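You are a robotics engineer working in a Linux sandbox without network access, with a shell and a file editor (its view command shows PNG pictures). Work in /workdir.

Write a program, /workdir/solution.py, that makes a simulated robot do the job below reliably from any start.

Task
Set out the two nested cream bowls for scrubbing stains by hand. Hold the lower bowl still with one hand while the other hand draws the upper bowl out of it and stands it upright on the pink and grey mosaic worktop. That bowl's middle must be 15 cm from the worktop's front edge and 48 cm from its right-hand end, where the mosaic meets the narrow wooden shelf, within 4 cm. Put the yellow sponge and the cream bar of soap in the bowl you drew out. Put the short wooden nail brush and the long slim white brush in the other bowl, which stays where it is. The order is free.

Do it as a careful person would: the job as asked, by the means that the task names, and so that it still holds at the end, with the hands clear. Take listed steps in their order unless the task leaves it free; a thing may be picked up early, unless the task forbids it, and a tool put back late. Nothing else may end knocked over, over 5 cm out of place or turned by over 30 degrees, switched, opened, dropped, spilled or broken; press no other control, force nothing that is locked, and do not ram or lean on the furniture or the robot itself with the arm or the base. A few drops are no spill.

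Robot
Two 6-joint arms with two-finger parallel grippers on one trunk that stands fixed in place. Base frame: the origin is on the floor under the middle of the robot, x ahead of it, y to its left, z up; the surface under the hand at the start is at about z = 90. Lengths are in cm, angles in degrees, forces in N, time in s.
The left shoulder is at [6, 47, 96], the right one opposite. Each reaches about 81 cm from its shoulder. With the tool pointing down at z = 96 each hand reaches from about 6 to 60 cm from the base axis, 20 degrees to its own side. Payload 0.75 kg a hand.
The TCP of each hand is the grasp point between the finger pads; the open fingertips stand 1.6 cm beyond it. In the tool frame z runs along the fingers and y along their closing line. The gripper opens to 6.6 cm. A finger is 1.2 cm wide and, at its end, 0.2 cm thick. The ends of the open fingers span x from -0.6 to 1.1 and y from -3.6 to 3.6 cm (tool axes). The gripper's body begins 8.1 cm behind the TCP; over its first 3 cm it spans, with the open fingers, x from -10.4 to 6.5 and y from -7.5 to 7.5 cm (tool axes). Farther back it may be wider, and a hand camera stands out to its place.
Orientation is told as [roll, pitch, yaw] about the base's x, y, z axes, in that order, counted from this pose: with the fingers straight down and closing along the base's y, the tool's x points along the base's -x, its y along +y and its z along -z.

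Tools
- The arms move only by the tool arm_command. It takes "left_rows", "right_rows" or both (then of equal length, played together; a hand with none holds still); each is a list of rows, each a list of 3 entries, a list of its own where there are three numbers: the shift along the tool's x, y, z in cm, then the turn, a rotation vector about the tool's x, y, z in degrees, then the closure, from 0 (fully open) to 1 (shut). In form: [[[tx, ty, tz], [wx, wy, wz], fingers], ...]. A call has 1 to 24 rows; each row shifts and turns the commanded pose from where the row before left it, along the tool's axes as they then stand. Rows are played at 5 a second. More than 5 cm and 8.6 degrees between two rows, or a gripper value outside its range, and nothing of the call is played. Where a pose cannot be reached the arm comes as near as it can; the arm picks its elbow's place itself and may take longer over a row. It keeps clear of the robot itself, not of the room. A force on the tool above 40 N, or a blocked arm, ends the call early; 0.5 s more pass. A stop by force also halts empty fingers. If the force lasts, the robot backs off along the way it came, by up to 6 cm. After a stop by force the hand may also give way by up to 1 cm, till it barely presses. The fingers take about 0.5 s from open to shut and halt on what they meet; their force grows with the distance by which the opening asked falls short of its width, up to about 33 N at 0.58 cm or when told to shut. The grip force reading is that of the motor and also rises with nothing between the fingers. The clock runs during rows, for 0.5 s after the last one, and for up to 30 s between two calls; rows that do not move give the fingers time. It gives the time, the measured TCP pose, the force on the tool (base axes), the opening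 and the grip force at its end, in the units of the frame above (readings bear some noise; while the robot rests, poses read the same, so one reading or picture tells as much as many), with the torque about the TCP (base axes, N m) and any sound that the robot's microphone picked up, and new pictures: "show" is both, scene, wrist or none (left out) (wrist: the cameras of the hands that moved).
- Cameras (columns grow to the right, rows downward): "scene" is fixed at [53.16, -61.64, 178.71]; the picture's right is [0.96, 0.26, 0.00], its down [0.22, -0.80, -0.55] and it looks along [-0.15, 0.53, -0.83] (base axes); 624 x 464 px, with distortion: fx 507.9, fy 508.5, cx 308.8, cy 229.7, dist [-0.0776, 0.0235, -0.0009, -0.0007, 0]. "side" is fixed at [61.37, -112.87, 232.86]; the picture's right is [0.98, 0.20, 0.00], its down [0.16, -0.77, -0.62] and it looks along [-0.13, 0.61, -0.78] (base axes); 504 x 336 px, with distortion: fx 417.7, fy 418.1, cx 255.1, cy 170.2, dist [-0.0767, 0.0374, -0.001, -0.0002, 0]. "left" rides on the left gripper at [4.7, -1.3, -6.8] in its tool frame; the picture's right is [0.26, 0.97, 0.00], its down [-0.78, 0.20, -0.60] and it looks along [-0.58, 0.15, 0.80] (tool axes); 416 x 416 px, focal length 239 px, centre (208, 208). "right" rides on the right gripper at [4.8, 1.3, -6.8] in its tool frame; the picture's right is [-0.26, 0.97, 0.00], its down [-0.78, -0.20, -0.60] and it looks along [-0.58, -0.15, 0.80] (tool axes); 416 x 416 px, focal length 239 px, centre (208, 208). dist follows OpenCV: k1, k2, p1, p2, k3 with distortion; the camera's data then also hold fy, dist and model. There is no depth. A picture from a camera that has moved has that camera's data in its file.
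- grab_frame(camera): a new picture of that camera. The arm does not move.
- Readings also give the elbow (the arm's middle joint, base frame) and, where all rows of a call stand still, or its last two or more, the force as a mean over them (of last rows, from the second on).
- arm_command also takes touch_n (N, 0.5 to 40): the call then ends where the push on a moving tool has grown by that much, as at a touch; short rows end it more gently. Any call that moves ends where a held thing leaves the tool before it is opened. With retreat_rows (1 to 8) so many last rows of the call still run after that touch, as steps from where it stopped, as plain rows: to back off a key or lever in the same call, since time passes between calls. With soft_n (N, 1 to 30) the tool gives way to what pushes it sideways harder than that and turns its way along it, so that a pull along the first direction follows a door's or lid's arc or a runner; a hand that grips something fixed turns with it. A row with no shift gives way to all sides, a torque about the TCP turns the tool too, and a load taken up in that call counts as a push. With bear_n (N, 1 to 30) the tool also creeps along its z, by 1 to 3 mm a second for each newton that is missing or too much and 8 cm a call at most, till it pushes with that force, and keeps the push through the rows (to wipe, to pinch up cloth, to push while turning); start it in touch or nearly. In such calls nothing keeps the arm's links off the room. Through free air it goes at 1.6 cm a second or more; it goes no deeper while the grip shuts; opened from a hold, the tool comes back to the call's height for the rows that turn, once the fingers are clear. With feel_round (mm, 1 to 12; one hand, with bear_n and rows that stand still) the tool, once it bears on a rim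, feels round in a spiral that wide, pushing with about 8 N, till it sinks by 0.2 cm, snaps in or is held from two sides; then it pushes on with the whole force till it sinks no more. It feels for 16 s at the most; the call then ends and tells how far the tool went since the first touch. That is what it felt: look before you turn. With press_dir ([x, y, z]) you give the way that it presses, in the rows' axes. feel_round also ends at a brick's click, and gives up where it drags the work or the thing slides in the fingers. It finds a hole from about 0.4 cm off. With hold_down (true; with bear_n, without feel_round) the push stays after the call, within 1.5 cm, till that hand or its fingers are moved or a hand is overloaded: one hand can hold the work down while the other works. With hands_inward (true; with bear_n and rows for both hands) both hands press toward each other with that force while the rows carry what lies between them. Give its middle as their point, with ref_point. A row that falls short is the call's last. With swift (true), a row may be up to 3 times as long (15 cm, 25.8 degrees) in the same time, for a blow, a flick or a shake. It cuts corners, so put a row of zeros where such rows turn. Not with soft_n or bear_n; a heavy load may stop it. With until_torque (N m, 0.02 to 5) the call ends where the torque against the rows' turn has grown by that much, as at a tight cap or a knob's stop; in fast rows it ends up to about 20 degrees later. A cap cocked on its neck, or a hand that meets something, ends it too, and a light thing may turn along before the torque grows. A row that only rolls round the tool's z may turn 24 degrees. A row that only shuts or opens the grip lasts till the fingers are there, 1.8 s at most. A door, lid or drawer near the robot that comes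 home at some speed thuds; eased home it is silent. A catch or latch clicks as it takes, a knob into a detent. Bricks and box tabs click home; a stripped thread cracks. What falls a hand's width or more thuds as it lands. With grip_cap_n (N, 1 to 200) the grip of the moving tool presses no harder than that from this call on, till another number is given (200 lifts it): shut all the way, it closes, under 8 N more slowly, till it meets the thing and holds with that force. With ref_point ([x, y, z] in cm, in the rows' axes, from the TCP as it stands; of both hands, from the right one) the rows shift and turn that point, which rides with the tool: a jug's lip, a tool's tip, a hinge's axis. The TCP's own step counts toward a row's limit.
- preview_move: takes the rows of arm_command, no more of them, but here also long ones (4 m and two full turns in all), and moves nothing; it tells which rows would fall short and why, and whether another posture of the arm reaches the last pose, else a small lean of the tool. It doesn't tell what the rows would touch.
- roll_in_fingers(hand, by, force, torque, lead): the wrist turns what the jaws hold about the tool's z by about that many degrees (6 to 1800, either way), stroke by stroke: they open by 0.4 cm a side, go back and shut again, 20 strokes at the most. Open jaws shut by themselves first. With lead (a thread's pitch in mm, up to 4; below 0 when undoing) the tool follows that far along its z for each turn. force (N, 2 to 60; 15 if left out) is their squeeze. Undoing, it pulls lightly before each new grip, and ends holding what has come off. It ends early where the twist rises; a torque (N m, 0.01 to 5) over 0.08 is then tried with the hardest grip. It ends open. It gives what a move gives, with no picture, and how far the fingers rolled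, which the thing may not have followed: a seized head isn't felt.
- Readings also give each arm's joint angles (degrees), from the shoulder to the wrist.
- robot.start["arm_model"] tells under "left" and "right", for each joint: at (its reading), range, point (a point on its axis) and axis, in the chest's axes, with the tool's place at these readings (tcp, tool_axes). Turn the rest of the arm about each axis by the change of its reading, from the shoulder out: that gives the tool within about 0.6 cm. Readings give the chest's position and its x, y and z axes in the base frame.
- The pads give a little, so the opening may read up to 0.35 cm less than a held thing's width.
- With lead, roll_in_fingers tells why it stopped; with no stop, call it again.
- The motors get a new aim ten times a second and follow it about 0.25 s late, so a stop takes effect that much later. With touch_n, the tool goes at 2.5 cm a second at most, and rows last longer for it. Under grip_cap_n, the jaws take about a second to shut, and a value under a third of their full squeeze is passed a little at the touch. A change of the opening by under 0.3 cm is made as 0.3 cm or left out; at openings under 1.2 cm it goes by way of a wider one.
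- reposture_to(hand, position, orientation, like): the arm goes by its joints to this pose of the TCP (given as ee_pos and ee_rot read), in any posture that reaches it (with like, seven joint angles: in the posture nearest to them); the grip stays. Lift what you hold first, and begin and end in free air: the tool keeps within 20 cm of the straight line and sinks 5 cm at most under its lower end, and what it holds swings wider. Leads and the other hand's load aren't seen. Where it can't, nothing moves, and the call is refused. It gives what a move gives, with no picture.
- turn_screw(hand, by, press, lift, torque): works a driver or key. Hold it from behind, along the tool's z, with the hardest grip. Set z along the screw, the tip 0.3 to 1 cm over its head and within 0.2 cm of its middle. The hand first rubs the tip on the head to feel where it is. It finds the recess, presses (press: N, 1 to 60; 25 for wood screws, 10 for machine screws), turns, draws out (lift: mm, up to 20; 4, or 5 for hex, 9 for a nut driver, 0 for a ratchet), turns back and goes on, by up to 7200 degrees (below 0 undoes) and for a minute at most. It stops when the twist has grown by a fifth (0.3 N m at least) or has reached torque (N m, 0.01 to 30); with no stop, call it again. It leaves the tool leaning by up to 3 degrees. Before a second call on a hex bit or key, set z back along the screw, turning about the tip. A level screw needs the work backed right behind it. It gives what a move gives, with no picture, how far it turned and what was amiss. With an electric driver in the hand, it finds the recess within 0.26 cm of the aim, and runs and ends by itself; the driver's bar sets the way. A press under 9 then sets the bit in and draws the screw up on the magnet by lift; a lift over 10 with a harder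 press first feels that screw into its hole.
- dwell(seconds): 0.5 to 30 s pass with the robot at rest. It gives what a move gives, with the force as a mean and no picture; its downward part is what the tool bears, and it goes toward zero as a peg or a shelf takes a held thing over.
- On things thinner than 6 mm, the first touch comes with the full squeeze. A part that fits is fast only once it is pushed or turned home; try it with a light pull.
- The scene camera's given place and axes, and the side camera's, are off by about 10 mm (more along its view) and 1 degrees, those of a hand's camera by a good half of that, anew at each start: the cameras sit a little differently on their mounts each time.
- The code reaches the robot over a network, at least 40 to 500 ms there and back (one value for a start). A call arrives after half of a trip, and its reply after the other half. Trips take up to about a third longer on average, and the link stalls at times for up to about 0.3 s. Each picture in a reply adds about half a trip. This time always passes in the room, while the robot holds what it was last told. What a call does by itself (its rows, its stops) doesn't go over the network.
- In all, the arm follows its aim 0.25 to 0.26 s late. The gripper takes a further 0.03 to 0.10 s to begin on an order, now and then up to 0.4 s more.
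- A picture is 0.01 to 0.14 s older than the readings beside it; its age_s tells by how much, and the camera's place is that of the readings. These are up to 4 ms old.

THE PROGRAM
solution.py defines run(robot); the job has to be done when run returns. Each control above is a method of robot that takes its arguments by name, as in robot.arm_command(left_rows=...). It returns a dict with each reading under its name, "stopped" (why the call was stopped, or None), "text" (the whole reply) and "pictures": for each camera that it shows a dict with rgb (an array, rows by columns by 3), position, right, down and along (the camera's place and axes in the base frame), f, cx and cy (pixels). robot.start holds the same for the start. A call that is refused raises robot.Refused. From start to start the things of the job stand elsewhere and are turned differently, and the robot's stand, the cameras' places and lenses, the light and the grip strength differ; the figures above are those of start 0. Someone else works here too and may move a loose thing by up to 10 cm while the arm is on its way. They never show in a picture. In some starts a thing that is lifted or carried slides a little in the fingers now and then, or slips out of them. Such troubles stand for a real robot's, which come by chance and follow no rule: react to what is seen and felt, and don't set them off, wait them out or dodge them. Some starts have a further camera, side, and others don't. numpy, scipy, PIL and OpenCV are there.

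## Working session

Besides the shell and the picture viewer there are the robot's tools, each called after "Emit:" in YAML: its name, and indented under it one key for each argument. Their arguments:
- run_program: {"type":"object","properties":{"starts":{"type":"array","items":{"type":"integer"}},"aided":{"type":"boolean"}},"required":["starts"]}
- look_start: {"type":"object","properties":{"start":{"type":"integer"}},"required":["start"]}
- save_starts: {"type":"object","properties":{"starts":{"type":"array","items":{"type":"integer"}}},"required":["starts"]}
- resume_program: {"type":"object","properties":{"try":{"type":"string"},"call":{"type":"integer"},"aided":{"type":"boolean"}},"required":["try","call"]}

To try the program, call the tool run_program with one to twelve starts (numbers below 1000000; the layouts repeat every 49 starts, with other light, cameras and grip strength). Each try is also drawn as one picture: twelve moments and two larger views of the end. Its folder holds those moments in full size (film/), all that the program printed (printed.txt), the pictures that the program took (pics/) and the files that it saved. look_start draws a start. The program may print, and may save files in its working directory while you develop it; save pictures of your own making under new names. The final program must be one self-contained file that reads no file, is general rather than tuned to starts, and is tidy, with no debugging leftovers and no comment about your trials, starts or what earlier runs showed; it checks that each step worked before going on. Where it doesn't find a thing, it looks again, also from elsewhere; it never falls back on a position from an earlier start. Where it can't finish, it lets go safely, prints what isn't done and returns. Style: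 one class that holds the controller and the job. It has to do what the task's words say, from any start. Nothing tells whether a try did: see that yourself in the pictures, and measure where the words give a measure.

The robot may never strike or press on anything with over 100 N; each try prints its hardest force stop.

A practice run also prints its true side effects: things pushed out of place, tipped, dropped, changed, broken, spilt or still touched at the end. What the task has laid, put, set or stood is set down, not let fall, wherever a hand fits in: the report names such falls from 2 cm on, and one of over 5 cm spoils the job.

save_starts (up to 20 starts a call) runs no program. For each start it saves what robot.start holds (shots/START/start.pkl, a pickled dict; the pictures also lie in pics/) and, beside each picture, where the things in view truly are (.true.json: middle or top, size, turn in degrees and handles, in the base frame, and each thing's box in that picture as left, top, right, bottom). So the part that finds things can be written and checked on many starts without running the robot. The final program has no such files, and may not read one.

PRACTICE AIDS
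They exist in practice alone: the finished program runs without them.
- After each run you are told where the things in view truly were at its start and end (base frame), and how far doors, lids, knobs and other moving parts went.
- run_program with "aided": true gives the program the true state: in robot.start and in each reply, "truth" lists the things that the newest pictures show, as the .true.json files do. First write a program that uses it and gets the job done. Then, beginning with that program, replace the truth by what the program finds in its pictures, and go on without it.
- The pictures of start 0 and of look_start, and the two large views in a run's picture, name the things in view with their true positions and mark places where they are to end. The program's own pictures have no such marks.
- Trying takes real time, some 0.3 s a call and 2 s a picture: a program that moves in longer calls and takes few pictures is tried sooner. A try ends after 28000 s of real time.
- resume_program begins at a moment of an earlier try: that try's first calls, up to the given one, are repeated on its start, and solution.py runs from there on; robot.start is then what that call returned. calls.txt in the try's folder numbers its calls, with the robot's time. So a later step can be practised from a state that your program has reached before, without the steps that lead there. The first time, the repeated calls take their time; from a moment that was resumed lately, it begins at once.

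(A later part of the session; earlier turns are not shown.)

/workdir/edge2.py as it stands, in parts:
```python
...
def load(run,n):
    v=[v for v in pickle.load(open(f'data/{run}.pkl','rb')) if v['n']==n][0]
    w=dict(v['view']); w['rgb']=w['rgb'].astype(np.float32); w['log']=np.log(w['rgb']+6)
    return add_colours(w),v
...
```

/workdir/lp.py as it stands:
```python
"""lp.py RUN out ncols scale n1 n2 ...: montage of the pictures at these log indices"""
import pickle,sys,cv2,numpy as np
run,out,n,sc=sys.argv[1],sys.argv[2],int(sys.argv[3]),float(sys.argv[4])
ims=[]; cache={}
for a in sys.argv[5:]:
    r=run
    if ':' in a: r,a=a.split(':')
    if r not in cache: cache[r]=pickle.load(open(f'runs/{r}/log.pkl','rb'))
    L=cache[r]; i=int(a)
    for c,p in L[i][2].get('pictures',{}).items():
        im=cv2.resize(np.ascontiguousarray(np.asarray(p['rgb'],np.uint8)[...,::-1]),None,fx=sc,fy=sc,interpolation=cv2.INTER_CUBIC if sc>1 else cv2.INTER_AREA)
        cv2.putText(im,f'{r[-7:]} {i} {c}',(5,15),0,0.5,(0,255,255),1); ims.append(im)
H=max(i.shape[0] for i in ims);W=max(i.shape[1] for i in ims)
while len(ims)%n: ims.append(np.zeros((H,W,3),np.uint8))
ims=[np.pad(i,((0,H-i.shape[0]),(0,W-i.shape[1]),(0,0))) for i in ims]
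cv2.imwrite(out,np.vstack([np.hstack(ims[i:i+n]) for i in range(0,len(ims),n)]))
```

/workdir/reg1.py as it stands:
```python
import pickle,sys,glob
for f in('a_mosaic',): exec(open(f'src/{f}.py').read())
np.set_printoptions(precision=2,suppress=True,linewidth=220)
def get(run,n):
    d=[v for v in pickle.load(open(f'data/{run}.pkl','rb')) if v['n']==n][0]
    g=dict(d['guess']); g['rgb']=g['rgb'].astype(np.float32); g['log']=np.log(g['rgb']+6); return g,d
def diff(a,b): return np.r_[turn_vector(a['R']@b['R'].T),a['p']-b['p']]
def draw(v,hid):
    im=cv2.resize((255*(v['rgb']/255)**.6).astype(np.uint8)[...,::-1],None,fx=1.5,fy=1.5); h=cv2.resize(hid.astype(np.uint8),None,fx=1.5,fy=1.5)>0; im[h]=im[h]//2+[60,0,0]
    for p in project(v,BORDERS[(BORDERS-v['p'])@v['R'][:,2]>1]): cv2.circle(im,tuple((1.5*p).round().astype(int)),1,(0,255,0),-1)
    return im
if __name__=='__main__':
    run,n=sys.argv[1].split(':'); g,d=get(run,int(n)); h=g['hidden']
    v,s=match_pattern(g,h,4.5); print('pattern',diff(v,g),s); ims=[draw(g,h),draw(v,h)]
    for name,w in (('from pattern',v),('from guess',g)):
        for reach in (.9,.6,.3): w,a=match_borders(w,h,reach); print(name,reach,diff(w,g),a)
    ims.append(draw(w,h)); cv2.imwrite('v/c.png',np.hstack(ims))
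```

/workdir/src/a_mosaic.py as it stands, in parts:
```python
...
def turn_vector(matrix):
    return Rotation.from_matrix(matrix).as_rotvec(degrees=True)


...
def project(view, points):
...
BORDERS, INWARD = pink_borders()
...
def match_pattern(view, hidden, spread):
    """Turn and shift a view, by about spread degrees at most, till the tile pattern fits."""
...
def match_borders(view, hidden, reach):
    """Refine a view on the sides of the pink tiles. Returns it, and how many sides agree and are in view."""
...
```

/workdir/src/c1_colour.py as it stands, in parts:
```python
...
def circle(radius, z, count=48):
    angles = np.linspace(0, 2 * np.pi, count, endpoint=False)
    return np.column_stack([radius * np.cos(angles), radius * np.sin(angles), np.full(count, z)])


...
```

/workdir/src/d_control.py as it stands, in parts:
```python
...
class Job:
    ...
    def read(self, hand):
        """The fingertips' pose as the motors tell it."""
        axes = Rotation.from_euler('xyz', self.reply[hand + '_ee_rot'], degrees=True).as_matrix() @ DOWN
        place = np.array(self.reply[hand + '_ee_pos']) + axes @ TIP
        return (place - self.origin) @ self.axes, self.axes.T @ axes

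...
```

View /workdir/runs/021_start20/film.png

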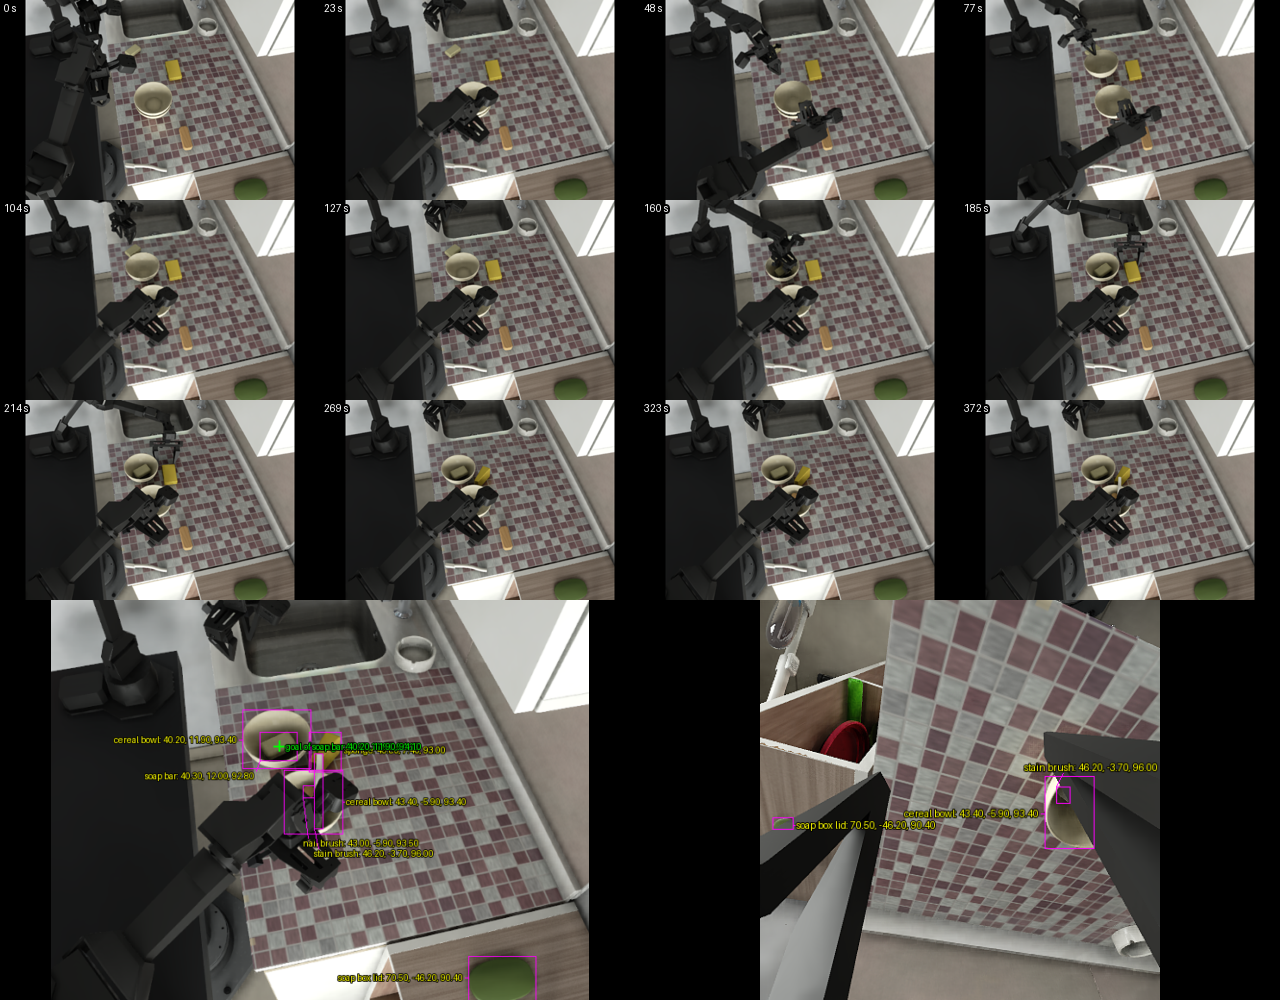

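```bash
cd /workdir && python lp.py 021_start20 v/c.png 4 1 117 122 36 021_start22:125 021_start22:130 020_start8:126 020_start9:109 020_start12:35 021_start15:77 021_start18:182 021_start24:37 021_start24:153; (python replay.py 021_start20 021_start22 020_start8 020_start9 > /tmp/a1 &); python replay.py 020_start12 021_start15 021_start18 021_start24 | cut -c1-700; sleep 5; cut -c1-700 /tmp/a1; cat reg2.py
```

```text
020_start12 [(0, 'f', np.int64(1704)), (0, 'f', np.int64(1439)), (2, 'l', np.int64(778)), (4, 'r', np.int64(770)), (6, 'r', np.int64(973)), (8, 'l', np.int64(1236)), (10, 'r', np.int64(1069)), (15, 'r', np.int64(384)), (17, 'r', np.int64(290)), (26, 'r', np.int64(276)), (35, 'l', None), (55, 'l', np.int64(61)), (64, 'l', np.int64(1096)), (66, 'r', np.int64(1035)), (70, 'l', np.int64(777)), (73, 'l', np.int64(427)), (87, 'l', np.int64(1108)), (89, 'r', np.int64(1036)), (93, 'l', np.int64(819)), (96, 'l', np.int64(475)), (105, 'l', np.int64(535)), (120, 'l', np.int64(1108)), (122, 'r', np.int64(1042)), (126, 'l', np.int64(281)), (129, 'l', np.int64(109)), (138, 'l', np.int64(105)), (152, 'l', 
021_start15 [(0, 'f', np.int64(1560)), (0, 'f', np.int64(1596)), (2, 'l', np.int64(620)), (4, 'r', np.int64(787)), (6, 'r', np.int64(1022)), (8, 'l', np.int64(1214)), (10, 'r', np.int64(1089)), (15, 'r', np.int64(281)), (18, 'r', np.int64(137)), (29, 'r', np.int64(124)), (40, 'l', np.int64(47)), (60, 'l', np.int64(76)), (68, 'l', np.int64(1071)), (70, 'r', np.int64(1060)), (74, 'l', np.int64(143)), (77, 'l', None), (82, 'l', np.int64(1093)), (84, 'r', np.int64(1057)), (88, 'l', np.int64(136)), (91, 'l', np.int64(47)), (100, 'l', np.int64(423)), (117, 'l', np.int64(1081)), (119, 'r', np.int64(1057)), (123, 'l', np.int64(435)), (126, 'l', np.int64(117)), (133, 'l', np.int64(100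)), (147, 'l', n
021_start18 [(0, 'f', np.int64(1600)), (0, 'f', np.int64(1215)), (2, 'l', np.int64(604)), (4, 'r', np.int64(857)), (6, 'r', np.int64(1002)), (8, 'l', np.int64(977)), (10, 'r', np.int64(1059)), (15, 'r', np.int64(331)), (17, 'r', np.int64(252)), (24, 'r', np.int64(232)), (42, 'l', np.int64(301)), (60, 'l', np.int64(164)), (69, 'l', np.int64(810)), (71, 'r', np.int64(1001)), (75, 'l', np.int64(690)), (78, 'l', np.int64(505)), (85, 'l', np.int64(384)), (101, 'l', np.int64(866)), (103, 'r', np.int64(1041)), (107, 'l', np.int64(266)), (110, 'l', np.int64(202)), (116, 'l', np.int64(90)), (130, 'l', np.int64(884)), (132, 'r', np.int64(1081)), (136, 'r', np.int64(760)), (139, 'r', np.int64(454)), (1
021_start24 [(0, 'f', np.int64(1576)), (0, 'f', np.int64(1452)), (2, 'l', np.int64(827)), (4, 'r', np.int64(789)), (6, 'r', np.int64(1058)), (8, 'l', np.int64(1181)), (10, 'r', np.int64(1160)), (15, 'r', np.int64(373)), (18, 'r', np.int64(251)), (26, 'r', np.int64(214)), (37, 'l', None), (55, 'l', np.int64(72)), (64, 'l', np.int64(1041)), (66, 'r', np.int64(1142)), (70, 'l', np.int64(470)), (73, 'l', np.int64(367)), (76, 'l', np.int64(1007)), (78, 'r', np.int64(1137)), (82, 'l', np.int64(311)), (85, 'l', np.int64(222)), (92, 'l', np.int64(330)), (108, 'l', np.int64(1046)), (110, 'r', np.int64(1145)), (114, 'l', np.int64(320)), (117, 'l', np.int64(117)), (129, 'l', np.int64(151)), (144, 'l', 
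import pickle,sys,glob
exec(open('src/a_mosaic.py').read())
from reg1 import diff
np.set_printoptions(precision=2,suppress=True,linewidth=220)
def inview(view,hidden):
    pixels = project(view, BORDERS); along = np.cross(INWARD, UP)
    tangent = project(view, BORDERS + 0.1 * along) - pixels
    normal = tangent[:, ::-1] * [1, -1] / (np.linalg.norm(tangent, axis=1, keepdims=True) + 1e-9)
    gain = np.sum((project(view, BORDERS + 0.1 * INWARD) - pixels) * normal, 1) / 0.1
    return (in_picture(view, pixels, 6) & (abs(gain) > 1.6) & (sample(hidden.astype(np.float32), pixels) == 0)).sum()
for run in sys.argv[1:]:
  for d in pickle.load(open(f'data/{run}.pkl','rb')):
    if d['hand']=='fixed': continue
    g=dict(d['guess']); g['rgb']=g['rgb'].astype(np.float32); g['log']=np.log(g['rgb']+6); h=g['hidden']
    v,s=match_pattern(g,h,d['spread']); R=[]
    for w,rs in ((v,(.6,.3)),(v,(.9,.6,.3)),(g,(.9,.6,.3))):
        for reach in rs: w,a=match_borders(w,h,reach)
        R.append((w,a))
    b=max(R,key=lambda r:r[1])[0]
    print(run,d['n'],d['hand'],'s%.2f'%s,*['%d/%d %.1f %.2f |'%(a,inview(w,h),np.linalg.norm(diff(w,b)[:3]),np.linalg.norm(diff(w,b)[3:])) for w,a in R],'guess',diff(g,b).round(1))
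```

View /workdir/v/c.png

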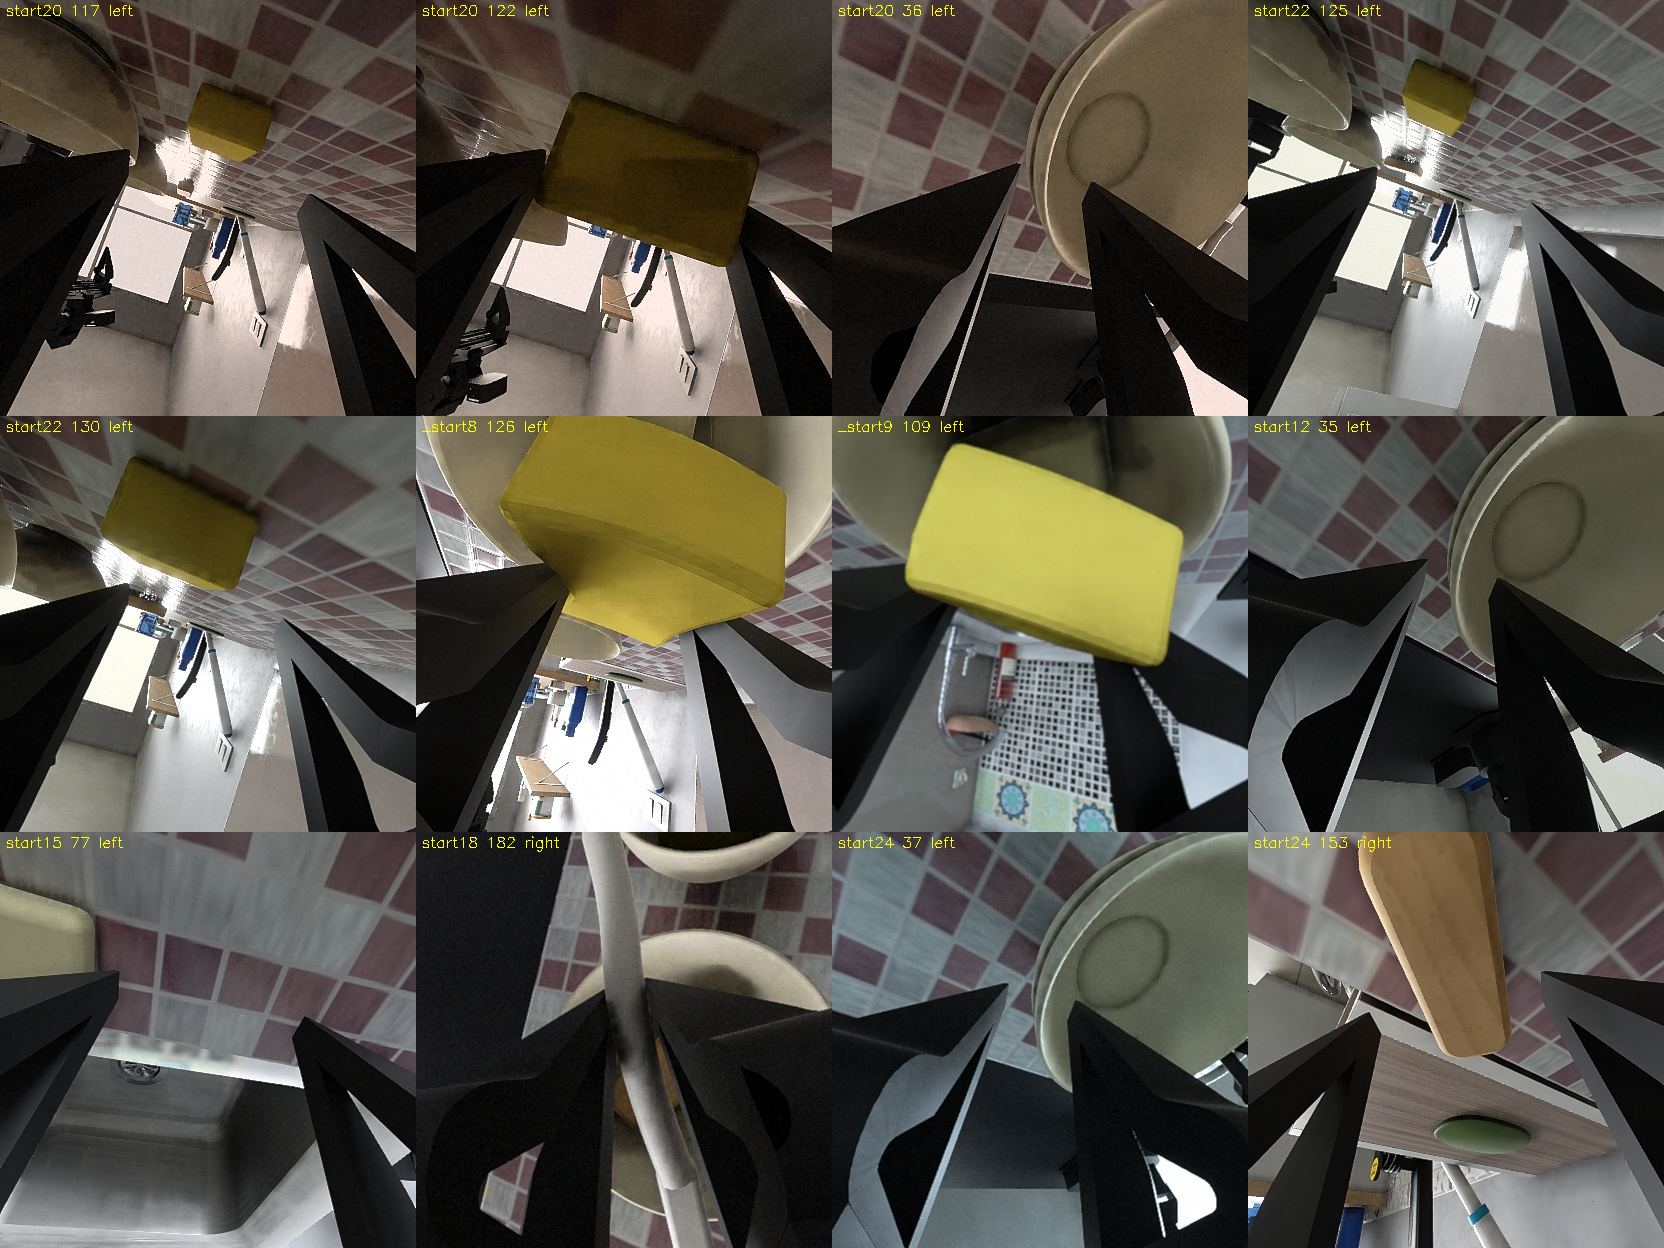

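```bash
cd /workdir && cat > reg4.py <<'EOF'
"""reg4.py RUN:n ...: why a registration failed"""
import pickle,sys,glob
exec(open('src/a_mosaic.py').read())
np.set_printoptions(precision=1,suppress=True,linewidth=220)
def diff(a,b): return np.r_[turn_vector(b['R']@a['R'].T),b['p']-a['p']]
ims=[]
for a in sys.argv[1:]:
    run,n=a.split(':'); d=[d for d in pickle.load(open(f'data/{run}.pkl','rb')) if d['n']==int(n)][0]
    g=dict(d['guess']); g['rgb']=g['rgb'].astype(np.float32); g['log']=np.log(g['rgb']+6); h=g['hidden']
    v,s=match_pattern(g,h,d['spread']); R=[]
    for w in (v,g):
        for reach in (.9,.6,.3): w,ag,vis=match_borders(w,h,reach)
        R.append((w,ag,vis))
    print(a,'z%.1f'%g['p'][2],'s%.2f'%s,diff(g,v),*['| %d/%d %s'%(ag,vis,diff(g,w)) for w,ag,vis in R])
    im=np.clip(255*(g['rgb']/np.percentile(g['rgb'][:150],90)/1.5)**.8,0,255).astype(np.uint8); im[h]=im[h]*.5
    im=cv2.resize(im,None,fx=1.3,fy=1.3)
    b=max(R,key=lambda r:r[1])[0]
    for w,col in((g,(255,0,0)),(b,(0,255,0))):
        ok=(BORDERS-w['p'])@w['R'][:,2]>1
        for p in project(w,BORDERS[ok]): cv2.circle(im,tuple((p*1.3).astype(int)),1,col,-1)
    ims.append(im[...,::-1])
while len(ims)%3: ims.append(ims[0]*0)
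cv2.imwrite('v/c.png',np.vstack([np.hstack(ims[i:i+3]) for i in range(0,len(ims),3)]))
EOF
python reg4.py 021_start20:117 021_start20:122 021_start20:36 021_start22:125 021_start22:130 020_start12:35 021_start15:77 021_start24:37 021_start24:153
```

```text
021_start20:117 z12.4 s0.81 [ 0.3  0.3 -1.6 -0.9 -0.8 -1.6] | 419/585 [ 0.   0.3 -1.7 -0.9 -0.8 -1.7] | 131/650 [ 4.3 -0.5  0.7 -0.3 -1.   2.2]
021_start20:122 z5.3 s0.76 [ 2.  -9.8 13.4 -5.6 -0.7 -1.3] | 17/156 [  3.5 -10.9  16.9  -6.6  -0.9  -1.2] | 30/240 [-0.1 -0.2 -0.9  0.9 -0.   0. ]
021_start20:36 z17.7 s0.43 [-0.2  0.5 -1.2 -0.2 -0.2  0.2] | 37/39 [ 1.1  0.5 -1.2 -0.1 -0.8  0.3] | 37/39 [ 1.1  0.5 -1.2 -0.1 -0.8  0.3]
021_start22:125 z12.1 s0.83 [0.7 1.5 4.7 0.6 1.2 1.4] | 507/668 [0.3 1.5 4.8 0.6 1.2 1.2] | 68/676 [ 0.2 -1.1  1.  -0.8  0.2 -0.2]
021_start22:130 z5.0 s0.87 [1.2 1.6 4.8 0.9 1.3 1.5] | 203/276 [1.1 1.4 5.4 0.7 1.2 1.4] | 52/260 [ 0.4 -0.2 -0.6  0.2  1.   0.4]
020_start12:35 z18.2 s0.60 [ 0.8  0.9 -0.5 -0.  -0.3  0.3] | 37/37 [ 0.3  0.3 -0.1 -0.2 -0.2  0.2] | 37/37 [ 0.3  0.3 -0.1 -0.2 -0.2  0.2]
021_start15:77 z11.4 s0.89 [-2.3  1.1  0.1  0.3  0.5  0.1] | 35/46 [ 0.4 -0.1 -0.4 -0.  -0.1 -0.1] | 34/45 [ 0.4 -0.1 -0.4 -0.  -0.1 -0.1]
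021_start24:37 z18.3 s0.49 [-5.5  5.4  1.9  1.1  2.1 -2. ] | 34/34 [ 0.4  0.3 -0.1  0.1  0.  -0.2] | 34/34 [ 0.4  0.3 -0.1  0.1  0.  -0.2]
021_start24:153 z11.1 s0.90 [-0.4 -0.2 -0.3 -0.   0.  -0.2] | 40/44 [ 0.   0.1 -0.  -0.1 -0.  -0.1] | 40/44 [ 0.   0.1 -0.  -0.1 -0.  -0.1]
```

View /workdir/v/c.png

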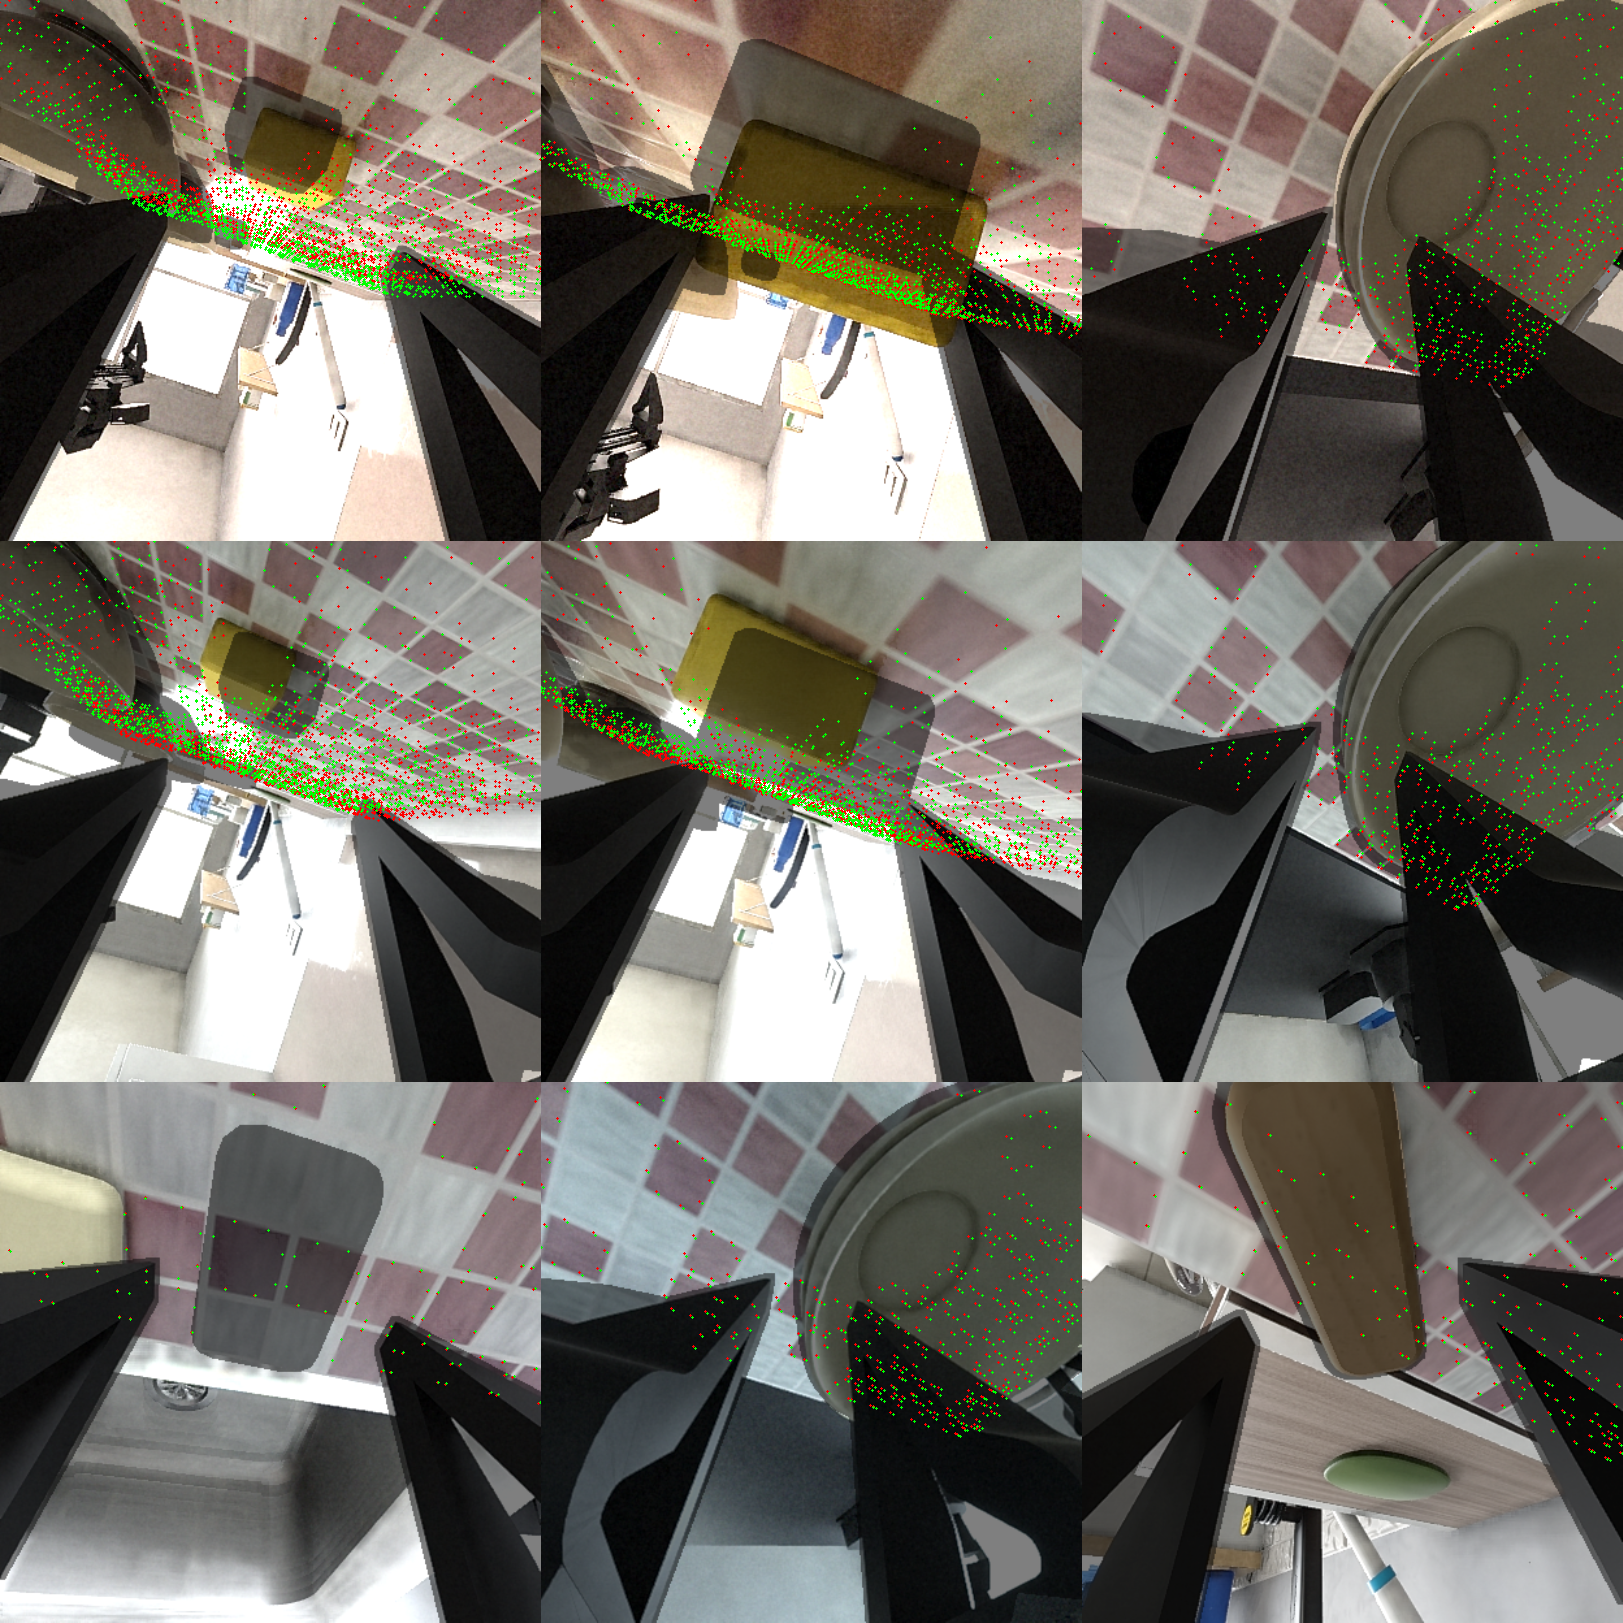

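```bash
cd /workdir && cat > pert.py <<'EOF'
"""pert.py RUN...: jumps of things between replies while no hand holds them; slips"""
import pickle,sys,glob,numpy as np
np.set_printoptions(precision=1,suppress=True)
for r in sys.argv[1:]:
  for d in sorted(glob.glob(f'runs/{r}*'),key=lambda d:int(d.split('start')[1])):
    L=pickle.load(open(d+'/log.pkl','rb')); w=[t for t in L[0][2]['truth'] if t['name']=='mosaic worktop'][0]['top']; o=np.array([w[0]-26,w[1]-34,90]); last={}; out=[]
    for i,(n,k,rep) in enumerate(L):
        if rep.get('stopped'): 
            h='left' if 'left_rows' in k else 'right'; out.append('STOP %d %s z %.1f->%.1f rows %d'%(i,rep['stopped'][:45],L[i-1][2][h+'_ee_pos'][2]-90,rep[h+'_ee_pos'][2]-90,len(k[h+'_rows'])))
        for t in rep.get('truth',[]):
            if t['name'] in('soap bar','sponge','nail brush','stain brush'):
                c=t['centre']-o; p=last.get(t['name'])
                if p is not None and c[2]<2.2 and p[0][2]<2.2 and np.linalg.norm(c-p[0])>1.5: out.append('%d %s %s y%s -> %s y%s t%s d%.1f'%(i,t['name'],p[0][:2],p[1],c[:2],t.get('yaw'),t.get('tilt'),np.linalg.norm(c-p[0])))
                last[t['name']]=c,t.get('yaw')
    if out: print(d[5:],'; '.join(out))
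EOF
python pert.py 018 019 020 021
```

```text
018_start1 STOP 97 stopped in row 8 (left hand): the held thing  z 2.4->11.2 rows 8
018_start5 87 soap bar [17.5 63.6] y-55.0 -> [20.4 59.3] y-53.0 t0 d5.2; STOP 171 stopped in row 6 (right hand): the held thing z 2.8->7.2 rows 12; 171 nail brush [30.3 22.2] y-73.0 -> [30.7 20.1] y-67.0 t0 d2.1
018_start6 69 soap bar [27. 62.] y97.0 -> [22.2 65.3] y99.0 t0 d5.8
018_start7 STOP 156 stopped in row 8 (right hand): the held thing z 2.5->10.9 rows 9; 156 nail brush [17.2  6.5] y-178.0 -> [18.7 14. ] y-165.0 t180 d7.6
019_start28 75 soap bar [22.8 61.8] y-82.0 -> [24.6 60.3] y-81.0 t0 d2.3; 76 soap bar [24.6 60.3] y-81.0 -> [29.7 56. ] y-85.0 t0 d6.7
020_start12 STOP 82 stopped in row 6 (left hand): the held thing  z 2.0->7.8 rows 8
020_start13 75 soap bar [ 6.4 63.7] y-137.0 -> [12.3 64.6] y-147.0 t0 d6.0; 76 soap bar [12.3 64.6] y-147.0 -> [14.7 64.9] y-146.0 t0 d2.4
021_start15 75 soap bar [21.7 65. ] y-2.0 -> [28.9 66.9] y-3.0 t0 d7.4
021_start17 74 soap bar [14.6 65.2] y155.0 -> [20.  62.7] y155.0 t0 d6.0; 75 soap bar [20.  62.7] y155.0 -> [22.2 61.7] y155.0 t0 d2.4
021_start20 STOP 76 stopped in row 5 (left hand): the held thing  z 2.5->7.5 rows 8
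021_start21 75 soap bar [27.3 65.1] y-107.0 -> [20.5 64.2] y-106.0 t0 d6.9
021_start22 STOP 83 stopped in row 6 (left hand): the held thing  z 1.7->7.7 rows 8
021_start24 71 soap bar [19.6 62.5] y-90.0 -> [18.3 67.1] y-89.0 t0 d4.8
```

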